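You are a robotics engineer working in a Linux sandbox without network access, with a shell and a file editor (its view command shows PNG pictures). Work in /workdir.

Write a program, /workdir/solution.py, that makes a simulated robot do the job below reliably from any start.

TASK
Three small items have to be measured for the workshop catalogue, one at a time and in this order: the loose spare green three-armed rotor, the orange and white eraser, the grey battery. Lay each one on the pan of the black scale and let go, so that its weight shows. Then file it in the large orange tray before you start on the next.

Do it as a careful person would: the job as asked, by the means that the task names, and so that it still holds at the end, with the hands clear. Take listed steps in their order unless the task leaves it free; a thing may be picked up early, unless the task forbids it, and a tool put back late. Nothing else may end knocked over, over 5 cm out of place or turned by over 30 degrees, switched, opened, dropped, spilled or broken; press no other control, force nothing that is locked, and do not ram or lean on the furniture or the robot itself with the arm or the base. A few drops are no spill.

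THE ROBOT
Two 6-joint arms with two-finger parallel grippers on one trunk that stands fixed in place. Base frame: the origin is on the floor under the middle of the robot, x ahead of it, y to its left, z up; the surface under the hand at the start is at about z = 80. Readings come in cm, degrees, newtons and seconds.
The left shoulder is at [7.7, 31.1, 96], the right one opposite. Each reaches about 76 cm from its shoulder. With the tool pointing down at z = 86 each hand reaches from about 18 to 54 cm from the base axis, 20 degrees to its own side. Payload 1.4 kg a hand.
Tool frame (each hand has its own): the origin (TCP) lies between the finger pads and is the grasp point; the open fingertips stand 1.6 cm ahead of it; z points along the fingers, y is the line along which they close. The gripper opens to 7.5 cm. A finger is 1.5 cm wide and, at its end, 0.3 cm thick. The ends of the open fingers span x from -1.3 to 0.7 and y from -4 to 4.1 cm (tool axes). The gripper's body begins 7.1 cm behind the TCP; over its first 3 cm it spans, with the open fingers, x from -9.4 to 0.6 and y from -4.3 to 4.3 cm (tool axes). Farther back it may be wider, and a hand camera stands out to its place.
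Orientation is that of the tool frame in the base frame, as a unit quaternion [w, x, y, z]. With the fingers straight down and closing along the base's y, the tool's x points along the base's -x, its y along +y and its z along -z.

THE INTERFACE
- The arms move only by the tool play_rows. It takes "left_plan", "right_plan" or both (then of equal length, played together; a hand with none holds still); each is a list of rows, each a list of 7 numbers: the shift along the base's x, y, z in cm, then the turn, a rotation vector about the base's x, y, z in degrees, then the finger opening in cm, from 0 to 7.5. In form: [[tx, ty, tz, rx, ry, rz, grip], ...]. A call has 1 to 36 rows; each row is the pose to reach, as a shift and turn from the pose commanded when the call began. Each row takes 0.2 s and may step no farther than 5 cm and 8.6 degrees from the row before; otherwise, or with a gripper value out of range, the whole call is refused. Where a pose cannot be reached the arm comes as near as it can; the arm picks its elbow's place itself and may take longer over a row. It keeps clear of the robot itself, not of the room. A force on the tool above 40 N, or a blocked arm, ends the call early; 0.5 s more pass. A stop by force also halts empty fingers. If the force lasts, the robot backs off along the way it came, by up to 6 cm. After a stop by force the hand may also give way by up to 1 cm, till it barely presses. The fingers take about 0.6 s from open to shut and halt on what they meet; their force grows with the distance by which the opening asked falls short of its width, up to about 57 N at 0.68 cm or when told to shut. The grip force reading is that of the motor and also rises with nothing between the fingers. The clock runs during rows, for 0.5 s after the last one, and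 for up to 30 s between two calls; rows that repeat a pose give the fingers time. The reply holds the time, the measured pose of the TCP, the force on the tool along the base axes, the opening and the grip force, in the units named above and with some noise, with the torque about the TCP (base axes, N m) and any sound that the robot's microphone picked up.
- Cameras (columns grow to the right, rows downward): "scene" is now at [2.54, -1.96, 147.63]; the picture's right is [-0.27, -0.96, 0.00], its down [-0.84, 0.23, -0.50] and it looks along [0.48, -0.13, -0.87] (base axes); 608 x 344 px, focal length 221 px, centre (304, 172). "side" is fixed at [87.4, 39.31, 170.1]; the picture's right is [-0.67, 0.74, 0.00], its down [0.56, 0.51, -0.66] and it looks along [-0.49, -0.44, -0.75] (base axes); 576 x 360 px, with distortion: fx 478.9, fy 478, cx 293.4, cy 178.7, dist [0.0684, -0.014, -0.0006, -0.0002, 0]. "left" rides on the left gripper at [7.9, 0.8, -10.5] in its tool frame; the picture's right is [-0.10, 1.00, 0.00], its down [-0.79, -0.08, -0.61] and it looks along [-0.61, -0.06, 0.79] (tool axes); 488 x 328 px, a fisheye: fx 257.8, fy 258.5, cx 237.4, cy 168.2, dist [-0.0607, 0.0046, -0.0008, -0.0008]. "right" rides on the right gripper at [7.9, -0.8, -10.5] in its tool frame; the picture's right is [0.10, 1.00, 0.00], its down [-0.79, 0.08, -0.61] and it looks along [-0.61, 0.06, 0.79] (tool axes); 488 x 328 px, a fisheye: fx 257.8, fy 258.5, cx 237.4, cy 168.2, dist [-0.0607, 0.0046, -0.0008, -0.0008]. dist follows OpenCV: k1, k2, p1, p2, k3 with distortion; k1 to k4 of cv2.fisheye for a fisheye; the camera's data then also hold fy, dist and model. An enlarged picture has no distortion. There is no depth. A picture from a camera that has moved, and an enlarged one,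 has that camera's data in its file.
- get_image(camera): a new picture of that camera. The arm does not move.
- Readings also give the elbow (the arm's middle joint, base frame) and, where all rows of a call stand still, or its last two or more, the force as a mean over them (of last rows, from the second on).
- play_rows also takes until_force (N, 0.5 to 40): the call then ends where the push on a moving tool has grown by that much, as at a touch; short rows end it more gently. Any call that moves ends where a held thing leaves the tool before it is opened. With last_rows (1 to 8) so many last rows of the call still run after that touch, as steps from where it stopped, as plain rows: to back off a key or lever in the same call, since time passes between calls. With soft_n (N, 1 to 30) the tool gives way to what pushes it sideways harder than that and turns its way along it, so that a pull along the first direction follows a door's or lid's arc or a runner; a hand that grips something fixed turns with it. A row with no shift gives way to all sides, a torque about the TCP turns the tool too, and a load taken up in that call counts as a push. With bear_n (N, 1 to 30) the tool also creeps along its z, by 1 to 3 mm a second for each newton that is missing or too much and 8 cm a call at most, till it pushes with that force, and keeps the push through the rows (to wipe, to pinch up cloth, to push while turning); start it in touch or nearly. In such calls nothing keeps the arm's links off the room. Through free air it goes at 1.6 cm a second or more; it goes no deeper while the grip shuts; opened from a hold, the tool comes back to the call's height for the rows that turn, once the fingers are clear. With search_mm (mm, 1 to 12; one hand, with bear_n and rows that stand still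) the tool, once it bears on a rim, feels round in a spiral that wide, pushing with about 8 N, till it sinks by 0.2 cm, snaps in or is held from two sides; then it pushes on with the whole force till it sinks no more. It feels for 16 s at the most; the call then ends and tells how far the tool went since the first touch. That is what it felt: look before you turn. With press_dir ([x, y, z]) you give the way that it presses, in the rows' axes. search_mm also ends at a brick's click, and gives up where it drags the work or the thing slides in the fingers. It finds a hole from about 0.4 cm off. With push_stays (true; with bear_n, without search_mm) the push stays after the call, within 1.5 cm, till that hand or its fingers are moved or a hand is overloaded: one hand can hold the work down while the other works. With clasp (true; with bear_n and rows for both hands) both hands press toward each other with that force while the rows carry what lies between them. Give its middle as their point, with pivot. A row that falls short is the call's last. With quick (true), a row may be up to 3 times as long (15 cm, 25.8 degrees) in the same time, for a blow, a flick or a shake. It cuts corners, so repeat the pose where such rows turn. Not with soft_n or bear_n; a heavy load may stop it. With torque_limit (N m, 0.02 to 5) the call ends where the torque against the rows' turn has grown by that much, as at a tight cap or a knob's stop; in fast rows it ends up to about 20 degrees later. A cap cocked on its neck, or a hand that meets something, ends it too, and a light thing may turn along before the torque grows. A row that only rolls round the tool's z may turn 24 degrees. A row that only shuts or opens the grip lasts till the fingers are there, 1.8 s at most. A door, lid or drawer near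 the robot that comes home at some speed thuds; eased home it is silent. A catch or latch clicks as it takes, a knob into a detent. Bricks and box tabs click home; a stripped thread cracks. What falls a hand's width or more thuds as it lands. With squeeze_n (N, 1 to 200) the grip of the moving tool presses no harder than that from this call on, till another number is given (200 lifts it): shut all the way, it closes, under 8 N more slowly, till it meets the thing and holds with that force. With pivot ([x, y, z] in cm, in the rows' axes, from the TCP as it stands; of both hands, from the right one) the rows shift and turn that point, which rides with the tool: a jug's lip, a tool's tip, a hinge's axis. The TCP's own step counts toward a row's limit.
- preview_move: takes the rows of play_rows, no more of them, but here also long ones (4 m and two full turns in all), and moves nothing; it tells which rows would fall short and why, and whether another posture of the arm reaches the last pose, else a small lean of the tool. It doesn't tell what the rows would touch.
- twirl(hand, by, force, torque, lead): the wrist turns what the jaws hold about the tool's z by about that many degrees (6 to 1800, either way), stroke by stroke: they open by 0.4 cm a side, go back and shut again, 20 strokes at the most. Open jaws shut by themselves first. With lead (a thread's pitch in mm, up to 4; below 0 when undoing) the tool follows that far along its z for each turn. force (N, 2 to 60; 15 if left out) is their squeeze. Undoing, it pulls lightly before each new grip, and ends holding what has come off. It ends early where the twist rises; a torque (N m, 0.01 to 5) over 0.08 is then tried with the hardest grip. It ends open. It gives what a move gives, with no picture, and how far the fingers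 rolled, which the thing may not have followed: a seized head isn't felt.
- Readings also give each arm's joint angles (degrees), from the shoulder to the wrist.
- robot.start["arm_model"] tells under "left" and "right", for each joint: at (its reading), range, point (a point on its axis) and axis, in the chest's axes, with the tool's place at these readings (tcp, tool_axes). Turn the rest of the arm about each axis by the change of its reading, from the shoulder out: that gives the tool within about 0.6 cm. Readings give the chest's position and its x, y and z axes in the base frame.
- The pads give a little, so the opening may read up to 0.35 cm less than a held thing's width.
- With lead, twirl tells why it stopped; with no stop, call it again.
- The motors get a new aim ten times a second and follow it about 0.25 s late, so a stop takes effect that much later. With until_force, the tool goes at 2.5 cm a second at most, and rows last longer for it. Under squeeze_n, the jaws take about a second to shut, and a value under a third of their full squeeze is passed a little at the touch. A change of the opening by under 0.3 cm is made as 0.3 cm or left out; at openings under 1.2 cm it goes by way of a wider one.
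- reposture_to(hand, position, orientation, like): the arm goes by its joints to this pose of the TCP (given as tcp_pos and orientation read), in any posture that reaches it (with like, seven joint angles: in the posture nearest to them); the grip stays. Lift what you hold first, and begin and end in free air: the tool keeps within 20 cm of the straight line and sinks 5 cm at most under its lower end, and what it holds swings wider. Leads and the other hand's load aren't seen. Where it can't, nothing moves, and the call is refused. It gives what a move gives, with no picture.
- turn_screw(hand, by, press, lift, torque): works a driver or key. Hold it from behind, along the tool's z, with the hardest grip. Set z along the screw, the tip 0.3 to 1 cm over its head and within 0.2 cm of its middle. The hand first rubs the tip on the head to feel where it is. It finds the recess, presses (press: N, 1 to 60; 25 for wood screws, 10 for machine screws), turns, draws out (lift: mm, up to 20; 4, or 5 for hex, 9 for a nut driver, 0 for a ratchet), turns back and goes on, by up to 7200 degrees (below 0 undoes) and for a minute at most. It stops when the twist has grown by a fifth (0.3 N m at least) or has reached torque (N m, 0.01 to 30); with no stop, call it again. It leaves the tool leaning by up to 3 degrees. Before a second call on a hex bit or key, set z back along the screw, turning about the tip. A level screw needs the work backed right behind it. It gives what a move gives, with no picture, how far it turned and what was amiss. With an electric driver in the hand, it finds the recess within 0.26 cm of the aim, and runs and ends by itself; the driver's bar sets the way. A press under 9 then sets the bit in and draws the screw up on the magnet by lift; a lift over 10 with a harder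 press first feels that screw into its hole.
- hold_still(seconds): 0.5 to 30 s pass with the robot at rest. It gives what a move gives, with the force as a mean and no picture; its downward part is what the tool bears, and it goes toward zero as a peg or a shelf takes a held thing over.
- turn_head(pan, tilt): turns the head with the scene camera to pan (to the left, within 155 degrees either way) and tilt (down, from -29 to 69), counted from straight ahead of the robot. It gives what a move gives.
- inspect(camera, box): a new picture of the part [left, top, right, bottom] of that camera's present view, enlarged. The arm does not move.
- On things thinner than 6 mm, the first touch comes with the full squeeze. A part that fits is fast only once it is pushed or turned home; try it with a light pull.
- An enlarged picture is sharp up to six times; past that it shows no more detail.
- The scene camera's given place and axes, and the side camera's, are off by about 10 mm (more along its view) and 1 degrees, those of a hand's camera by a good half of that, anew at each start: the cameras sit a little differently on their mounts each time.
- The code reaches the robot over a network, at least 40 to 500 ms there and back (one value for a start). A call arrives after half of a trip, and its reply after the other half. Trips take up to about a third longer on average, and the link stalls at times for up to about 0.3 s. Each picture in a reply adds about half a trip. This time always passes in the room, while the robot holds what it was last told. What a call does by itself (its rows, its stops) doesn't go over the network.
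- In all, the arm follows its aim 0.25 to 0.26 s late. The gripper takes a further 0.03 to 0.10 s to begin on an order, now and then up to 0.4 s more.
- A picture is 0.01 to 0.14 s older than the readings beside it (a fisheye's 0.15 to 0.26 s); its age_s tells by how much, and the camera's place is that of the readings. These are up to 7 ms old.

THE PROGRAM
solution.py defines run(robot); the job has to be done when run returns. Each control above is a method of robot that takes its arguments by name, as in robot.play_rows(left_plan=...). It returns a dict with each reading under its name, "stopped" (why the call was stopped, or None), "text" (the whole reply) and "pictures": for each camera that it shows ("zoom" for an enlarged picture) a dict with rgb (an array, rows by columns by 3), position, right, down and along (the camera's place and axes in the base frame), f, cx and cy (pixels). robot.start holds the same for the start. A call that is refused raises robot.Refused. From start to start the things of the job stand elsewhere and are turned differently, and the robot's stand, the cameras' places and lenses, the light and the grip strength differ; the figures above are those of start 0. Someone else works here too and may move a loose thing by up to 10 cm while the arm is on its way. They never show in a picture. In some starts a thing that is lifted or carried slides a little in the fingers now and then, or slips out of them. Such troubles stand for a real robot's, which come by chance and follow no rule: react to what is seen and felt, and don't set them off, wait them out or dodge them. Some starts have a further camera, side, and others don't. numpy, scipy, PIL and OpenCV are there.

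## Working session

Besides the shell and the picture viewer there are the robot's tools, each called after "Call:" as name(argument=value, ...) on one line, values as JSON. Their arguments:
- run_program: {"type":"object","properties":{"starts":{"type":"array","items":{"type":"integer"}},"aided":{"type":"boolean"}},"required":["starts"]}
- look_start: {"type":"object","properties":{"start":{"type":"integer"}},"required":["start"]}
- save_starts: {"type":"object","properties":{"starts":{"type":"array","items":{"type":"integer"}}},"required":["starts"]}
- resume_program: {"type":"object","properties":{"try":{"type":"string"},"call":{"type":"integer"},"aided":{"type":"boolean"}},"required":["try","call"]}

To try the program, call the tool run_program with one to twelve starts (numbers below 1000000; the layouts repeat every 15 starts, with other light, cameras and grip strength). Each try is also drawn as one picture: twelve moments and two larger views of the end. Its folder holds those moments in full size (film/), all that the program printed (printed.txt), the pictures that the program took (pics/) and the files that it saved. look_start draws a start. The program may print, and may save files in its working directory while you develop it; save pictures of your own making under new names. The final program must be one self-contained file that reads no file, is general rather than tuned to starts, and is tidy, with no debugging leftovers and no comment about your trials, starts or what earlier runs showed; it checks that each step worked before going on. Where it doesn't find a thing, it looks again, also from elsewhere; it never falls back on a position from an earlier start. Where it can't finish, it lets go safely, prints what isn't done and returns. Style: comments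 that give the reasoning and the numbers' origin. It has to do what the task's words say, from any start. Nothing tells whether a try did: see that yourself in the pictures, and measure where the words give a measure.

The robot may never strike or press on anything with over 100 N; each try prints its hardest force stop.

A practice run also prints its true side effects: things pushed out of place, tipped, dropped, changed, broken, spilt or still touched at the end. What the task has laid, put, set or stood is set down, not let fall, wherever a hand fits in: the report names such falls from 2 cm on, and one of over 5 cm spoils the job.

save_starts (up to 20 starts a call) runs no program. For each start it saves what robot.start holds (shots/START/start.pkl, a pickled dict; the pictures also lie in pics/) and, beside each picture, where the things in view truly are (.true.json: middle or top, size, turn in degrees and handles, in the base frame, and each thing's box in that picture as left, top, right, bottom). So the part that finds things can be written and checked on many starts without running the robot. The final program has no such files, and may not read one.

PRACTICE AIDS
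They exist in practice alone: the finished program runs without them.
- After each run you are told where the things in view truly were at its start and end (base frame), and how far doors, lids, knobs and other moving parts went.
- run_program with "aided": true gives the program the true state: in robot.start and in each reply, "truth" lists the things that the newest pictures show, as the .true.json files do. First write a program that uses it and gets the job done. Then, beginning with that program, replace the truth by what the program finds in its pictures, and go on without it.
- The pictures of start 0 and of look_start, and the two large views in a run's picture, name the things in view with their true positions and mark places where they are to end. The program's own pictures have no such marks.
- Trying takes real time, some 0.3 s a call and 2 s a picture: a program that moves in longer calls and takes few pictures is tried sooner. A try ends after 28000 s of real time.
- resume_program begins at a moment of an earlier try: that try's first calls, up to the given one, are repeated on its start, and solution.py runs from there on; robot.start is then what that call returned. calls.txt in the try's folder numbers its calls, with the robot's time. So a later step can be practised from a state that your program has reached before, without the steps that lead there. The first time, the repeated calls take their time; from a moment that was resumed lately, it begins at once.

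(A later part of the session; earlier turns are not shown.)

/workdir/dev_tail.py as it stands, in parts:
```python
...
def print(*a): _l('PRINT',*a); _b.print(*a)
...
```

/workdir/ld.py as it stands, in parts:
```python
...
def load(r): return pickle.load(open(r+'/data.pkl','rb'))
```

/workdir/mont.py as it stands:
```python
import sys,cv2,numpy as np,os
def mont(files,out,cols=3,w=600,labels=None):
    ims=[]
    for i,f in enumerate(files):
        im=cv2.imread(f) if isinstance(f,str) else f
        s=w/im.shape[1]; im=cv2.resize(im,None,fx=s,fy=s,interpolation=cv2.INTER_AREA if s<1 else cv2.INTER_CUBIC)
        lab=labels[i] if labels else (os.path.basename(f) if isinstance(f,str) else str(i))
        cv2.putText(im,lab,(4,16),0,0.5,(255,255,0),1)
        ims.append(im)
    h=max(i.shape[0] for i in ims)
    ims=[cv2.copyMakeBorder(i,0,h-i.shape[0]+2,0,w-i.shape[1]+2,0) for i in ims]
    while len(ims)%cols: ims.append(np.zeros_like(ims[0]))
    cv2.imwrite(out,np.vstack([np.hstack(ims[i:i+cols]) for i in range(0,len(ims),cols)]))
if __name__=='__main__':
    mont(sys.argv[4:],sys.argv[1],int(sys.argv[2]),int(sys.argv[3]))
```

```bash
cd /workdir; cat > ev3.py <<'E'
import sys,glob,json,cv2,numpy as np
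from mont import mont
ims=[];lab=[]
def add(r,lo,hi):
    fs=sorted(glob.glob('runs/%s/pics/*_zoom.json'%r))
    for f in fs:
        n=int(f.split('/')[-1][:3]); j=json.load(open(f))
        if lo<=n<=hi and j['position'][2]<130:
            ims.append(cv2.imread(f[:-4]+'png')); lab.append('%s #%d camz %.1f'%(r.split('start')[1],n,j['position'][2]))
r='025_start45064'
fs=sorted(glob.glob('runs/%s/pics/*_zoom.json'%r)); J=[json.load(open(f)) for f in fs]
print([(f.split('/')[-1][:3],round(j['position'][2],1)) for f,j in zip(fs,J)])
add('025_start45000',23,47)
sig=lambda j:(round(j['cx']),round(j['cy']),round(j['f']))
sc=[i for i,j in enumerate(J) if j['position'][2]>135 and j['position'][0]<20]
S=[int(fs[i].split('/')[-1][:3]) for i in sc if sig(J[i])==sig(J[sc[0]])]
print(S)
add(r,S[2],S[4])
mont(ims,'v/t.png',6,260,lab)
E
python3 ev3.py; sed -n 875,981p solution.py; grep -n "^CARRY\|^LOOK\|^CLOSE_LOOK\|^FEEL" solution.py
```

```text
[('009', 103.5), ('013', 103.7), ('016', 147.6), ('017', 147.6), ('018', 147.6), ('022', 97.0), ('025', 92.9), ('037', 90.0), ('047', 147.6), ('067', 147.6), ('068', 147.6), ('069', 147.6), ('070', 147.6), ('075', 98.3), ('079', 94.0), ('091', 92.1), ('102', 147.6), ('123', 147.6), ('124', 147.6), ('125', 147.6), ('129', 97.0), ('132', 92.8), ('136', 93.0), ('141', 93.0), ('145', 93.0), ('150', 93.0), ('154', 147.6), ('155', 147.6), ('156', 147.6), ('160', 97.0), ('163', 92.9), ('174', 89.9), ('185', 147.6), ('204', 147.6), ('206', 147.6), ('207', 147.6), ('208', 147.6), ('212', 98.5), ('215', 94.8), ('225', 92.1), ('235', 147.6), ('256', 147.6), ('257', 147.6), ('258', 147.6), ('261', 96.8), ('264', 92.9), ('275', 90.0), ('286', 147.6), ('306', 147.6), ('307', 147.6), ('308', 147.6), ('309', 147.6), ('313', 98.7), ('317', 94.6), ('326', 92.2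), ('337', 147.6), ('356', 147.6), ('357', 147.6), ('358', 147.6)]
[16, 67, 123, 154, 204, 256, 306, 356]
    def lay(self, item, plan, place):
        arm, lean, hold, spot = plan.arm, plan.lean, plan.hold, plan.spot
        for _ in range(4):
            aim = compose(spot, hold) + self.offset(arm, spot)
            arm.convey(aim, lean)
            if not arm.holding():
                raise Setback(f'the {item.name} slipped out')
            if not self.has_moved(place):
                if np.linalg.norm(arm.pose()[:2] - aim[:2]) > 1.5:
                    break
                self.known[item] = spot
                arm.descend(aim, BENCH + place.floor + FEEL)
                arm.set_down(aim, BENCH + place.floor)
                self.laid = arm, item, spot
                return
            spot = self.best_spot(arm, lean, hold, place, self.spots(item, hold, place))[1]
            if spot is None:
                break
        raise Setback(f'the {item.name} could not be brought to the {place.name}')

    def carry(self, item, place):
        plan = self.plan(item, place)
        # If no one arm reaches both ends, or only at full stretch, the item goes by way of
        # the pan's middle, which both reach.  Within 3 cm is as near as it can be laid.
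        awkward = plan is None or plan.lean == LEANS[-1]
        middle = compose(self.poses[SCALE], SCALE.area[2:])
        if place is TRAY and awkward and not item.close(self.poses[item], middle, 3, 360):
            stage = self.plan(item, SCALE)
            if plan is None or stage is not None and stage.lean < plan.lean:
                place, plan = SCALE, stage
        if plan is None:
            raise Setback(f'no arm can take the {item.name} to the {place.name}')
        # A hold counts as failed until it has worked, so that others get their turn.
        self.misses[item, plan.hold] += 1
        self.pick(item, plan)
        try:
            self.lay(item, plan, place)
        except Setback:
            hand = plan.arm.pose() - self.offset(plan.arm, plan.arm.pose())
            self.known[item] = compose(hand, relative(np.zeros(3), np.array(plan.hold)))
            raise
        self.misses[item, plan.hold] -= 1

    def withdraw(self):
        """Put down whatever a hand still holds, and park both."""
        for arm in self.arms:
            if arm.holding():
                # Back where it came from, or, if that has failed once, where the hand is.
                origin, arm.origin = arm.origin, None
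                if origin:
                    arm.convey(*origin)
                arm.set_down(arm.pose(), BENCH)
            arm.park()

    def prepare(self):
        self.withdraw()
        # Straight ahead and 60 degrees down, the head has all of the bench in view.
        self.robot.turn_head(pan=0, tilt=60)
        self.cameras['scene'] = self.robot.get_image(camera='scene')['pictures']['scene']
        if 'side' in self.robot.start['pictures']:
            self.cameras['side'] = self.robot.start['pictures']['side']
        for arm in self.arms:
            # The fingertips need a light ground behind them; try further in over the bench.
            for y in (45, 35, 25):
                arm.go(np.array([28, y * arm.outward, 0]), BENCH + 14, LEANS[0])
                if arm.calibrate():
                    break

    def work(self):
        # Six moves and a last look do the job; the other rounds are for setbacks.
        for _ in range(24):
            try:
                if not self.cameras:
                    self.prepare()
                self.withdraw()
                self.survey()
                if self.laid:
                    self.correct_aim()
                move = self.next_move()
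                if move is None:
                    return
                self.carry(*move)
            except (Setback, self.robot.Refused) as setback:
                print(f'Looking again: {setback}.')

    def finish(self):
        for _ in range(3):
            try:
                self.withdraw()
                break
            except (Setback, self.robot.Refused) as setback:
                print(f'While withdrawing: {setback}.')
        for item in ITEMS:
            if item not in self.weighed:
                print(f'Not done: the {item.name} is neither weighed nor filed.')
            elif item not in self.filed:
                print(f'Not done: the {item.name} is weighed, but not seen in the tray.')
        if len(self.filed) == len(ITEMS):
            print('All three items are weighed and filed.')


def run(robot):
    job = Job(robot)
    try:
        job.work()
    finally:
        job.finish()
339:CARRY = BENCH + 4.0                 # 2 cm clear of the scale and the tray's rim, and no higher
587:LOOK, CLOSE_LOOK = 7.0, 3.2     # for the hand camera's looks; the second just clears an item
588:FEEL = 2.2                      # from here on the hand feels its way down
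```

View /workdir/v/t.png

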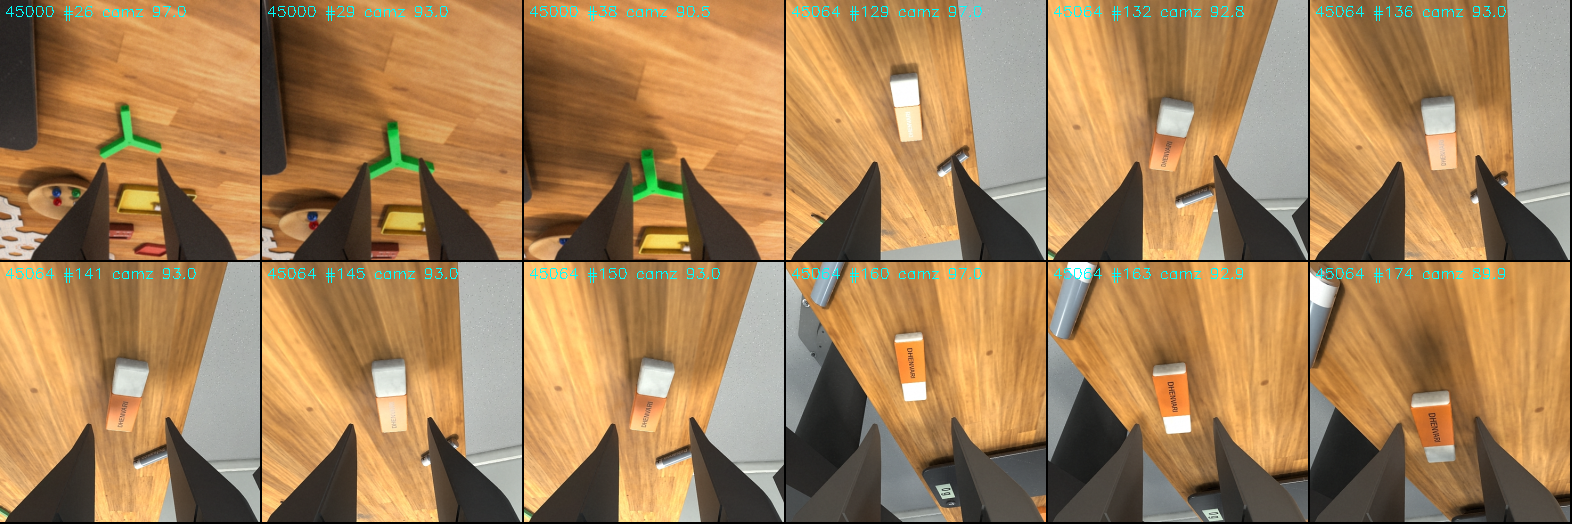

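```bash
cd /workdir; python3 -m py_compile solution.py && echo compiles; grep -nEi "truth|open\(|pickle|imread|imwrite|json|debug|trial|start [0-9]" solution.py; grep -n "^import\|^from\|print(" solution.py; for d in runs/025_* runs/026_*; do cmp -s solution.py $d/solution.py && echo -n "same " || echo -n "DIFF "; done; echo; tail -qn1 runs/025_*/printed.txt runs/026_*/printed.txt | sort | uniq -c
```

```text
compiles
171:        """Narrow a rough pose down by averaging the best of ever closer trial poses.
175:        def scores(trials, reach):
176:            share = trials[:, 3:] / (view.position[2] - floor)
177:            xy = trials[:, :2] + share * (view.position[:2] - trials[:, :2])
178:            return self.score(view, np.c_[xy, trials[:, 2]], floor + trials[:, 3], reach)
183:            trials = best + spread * random.normal(size=(300, 4)) * [self.grid, self.grid, 7, slack]
185:            order = np.argsort(-scores(trials, max(self.grid * spread, 0.22)))
186:            best = trials[order[:25]].mean(0)
11:from collections import Counter, namedtuple
12:from dataclasses import dataclass
14:import cv2
15:import numpy as np
16:from scipy.spatial.transform import Rotation
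694:            print(f'Not checked: the {item.name} lies free on the pan, but no weight can be read.')
958:                print(f'Looking again: {setback}.')
966:                print(f'While withdrawing: {setback}.')
969:                print(f'Not done: the {item.name} is neither weighed nor filed.')
971:                print(f'Not done: the {item.name} is weighed, but not seen in the tray.')
973:            print('All three items are weighed and filed.')
same same same same same same same same same same same same same same same 
     15 All three items are weighed and filed.
```

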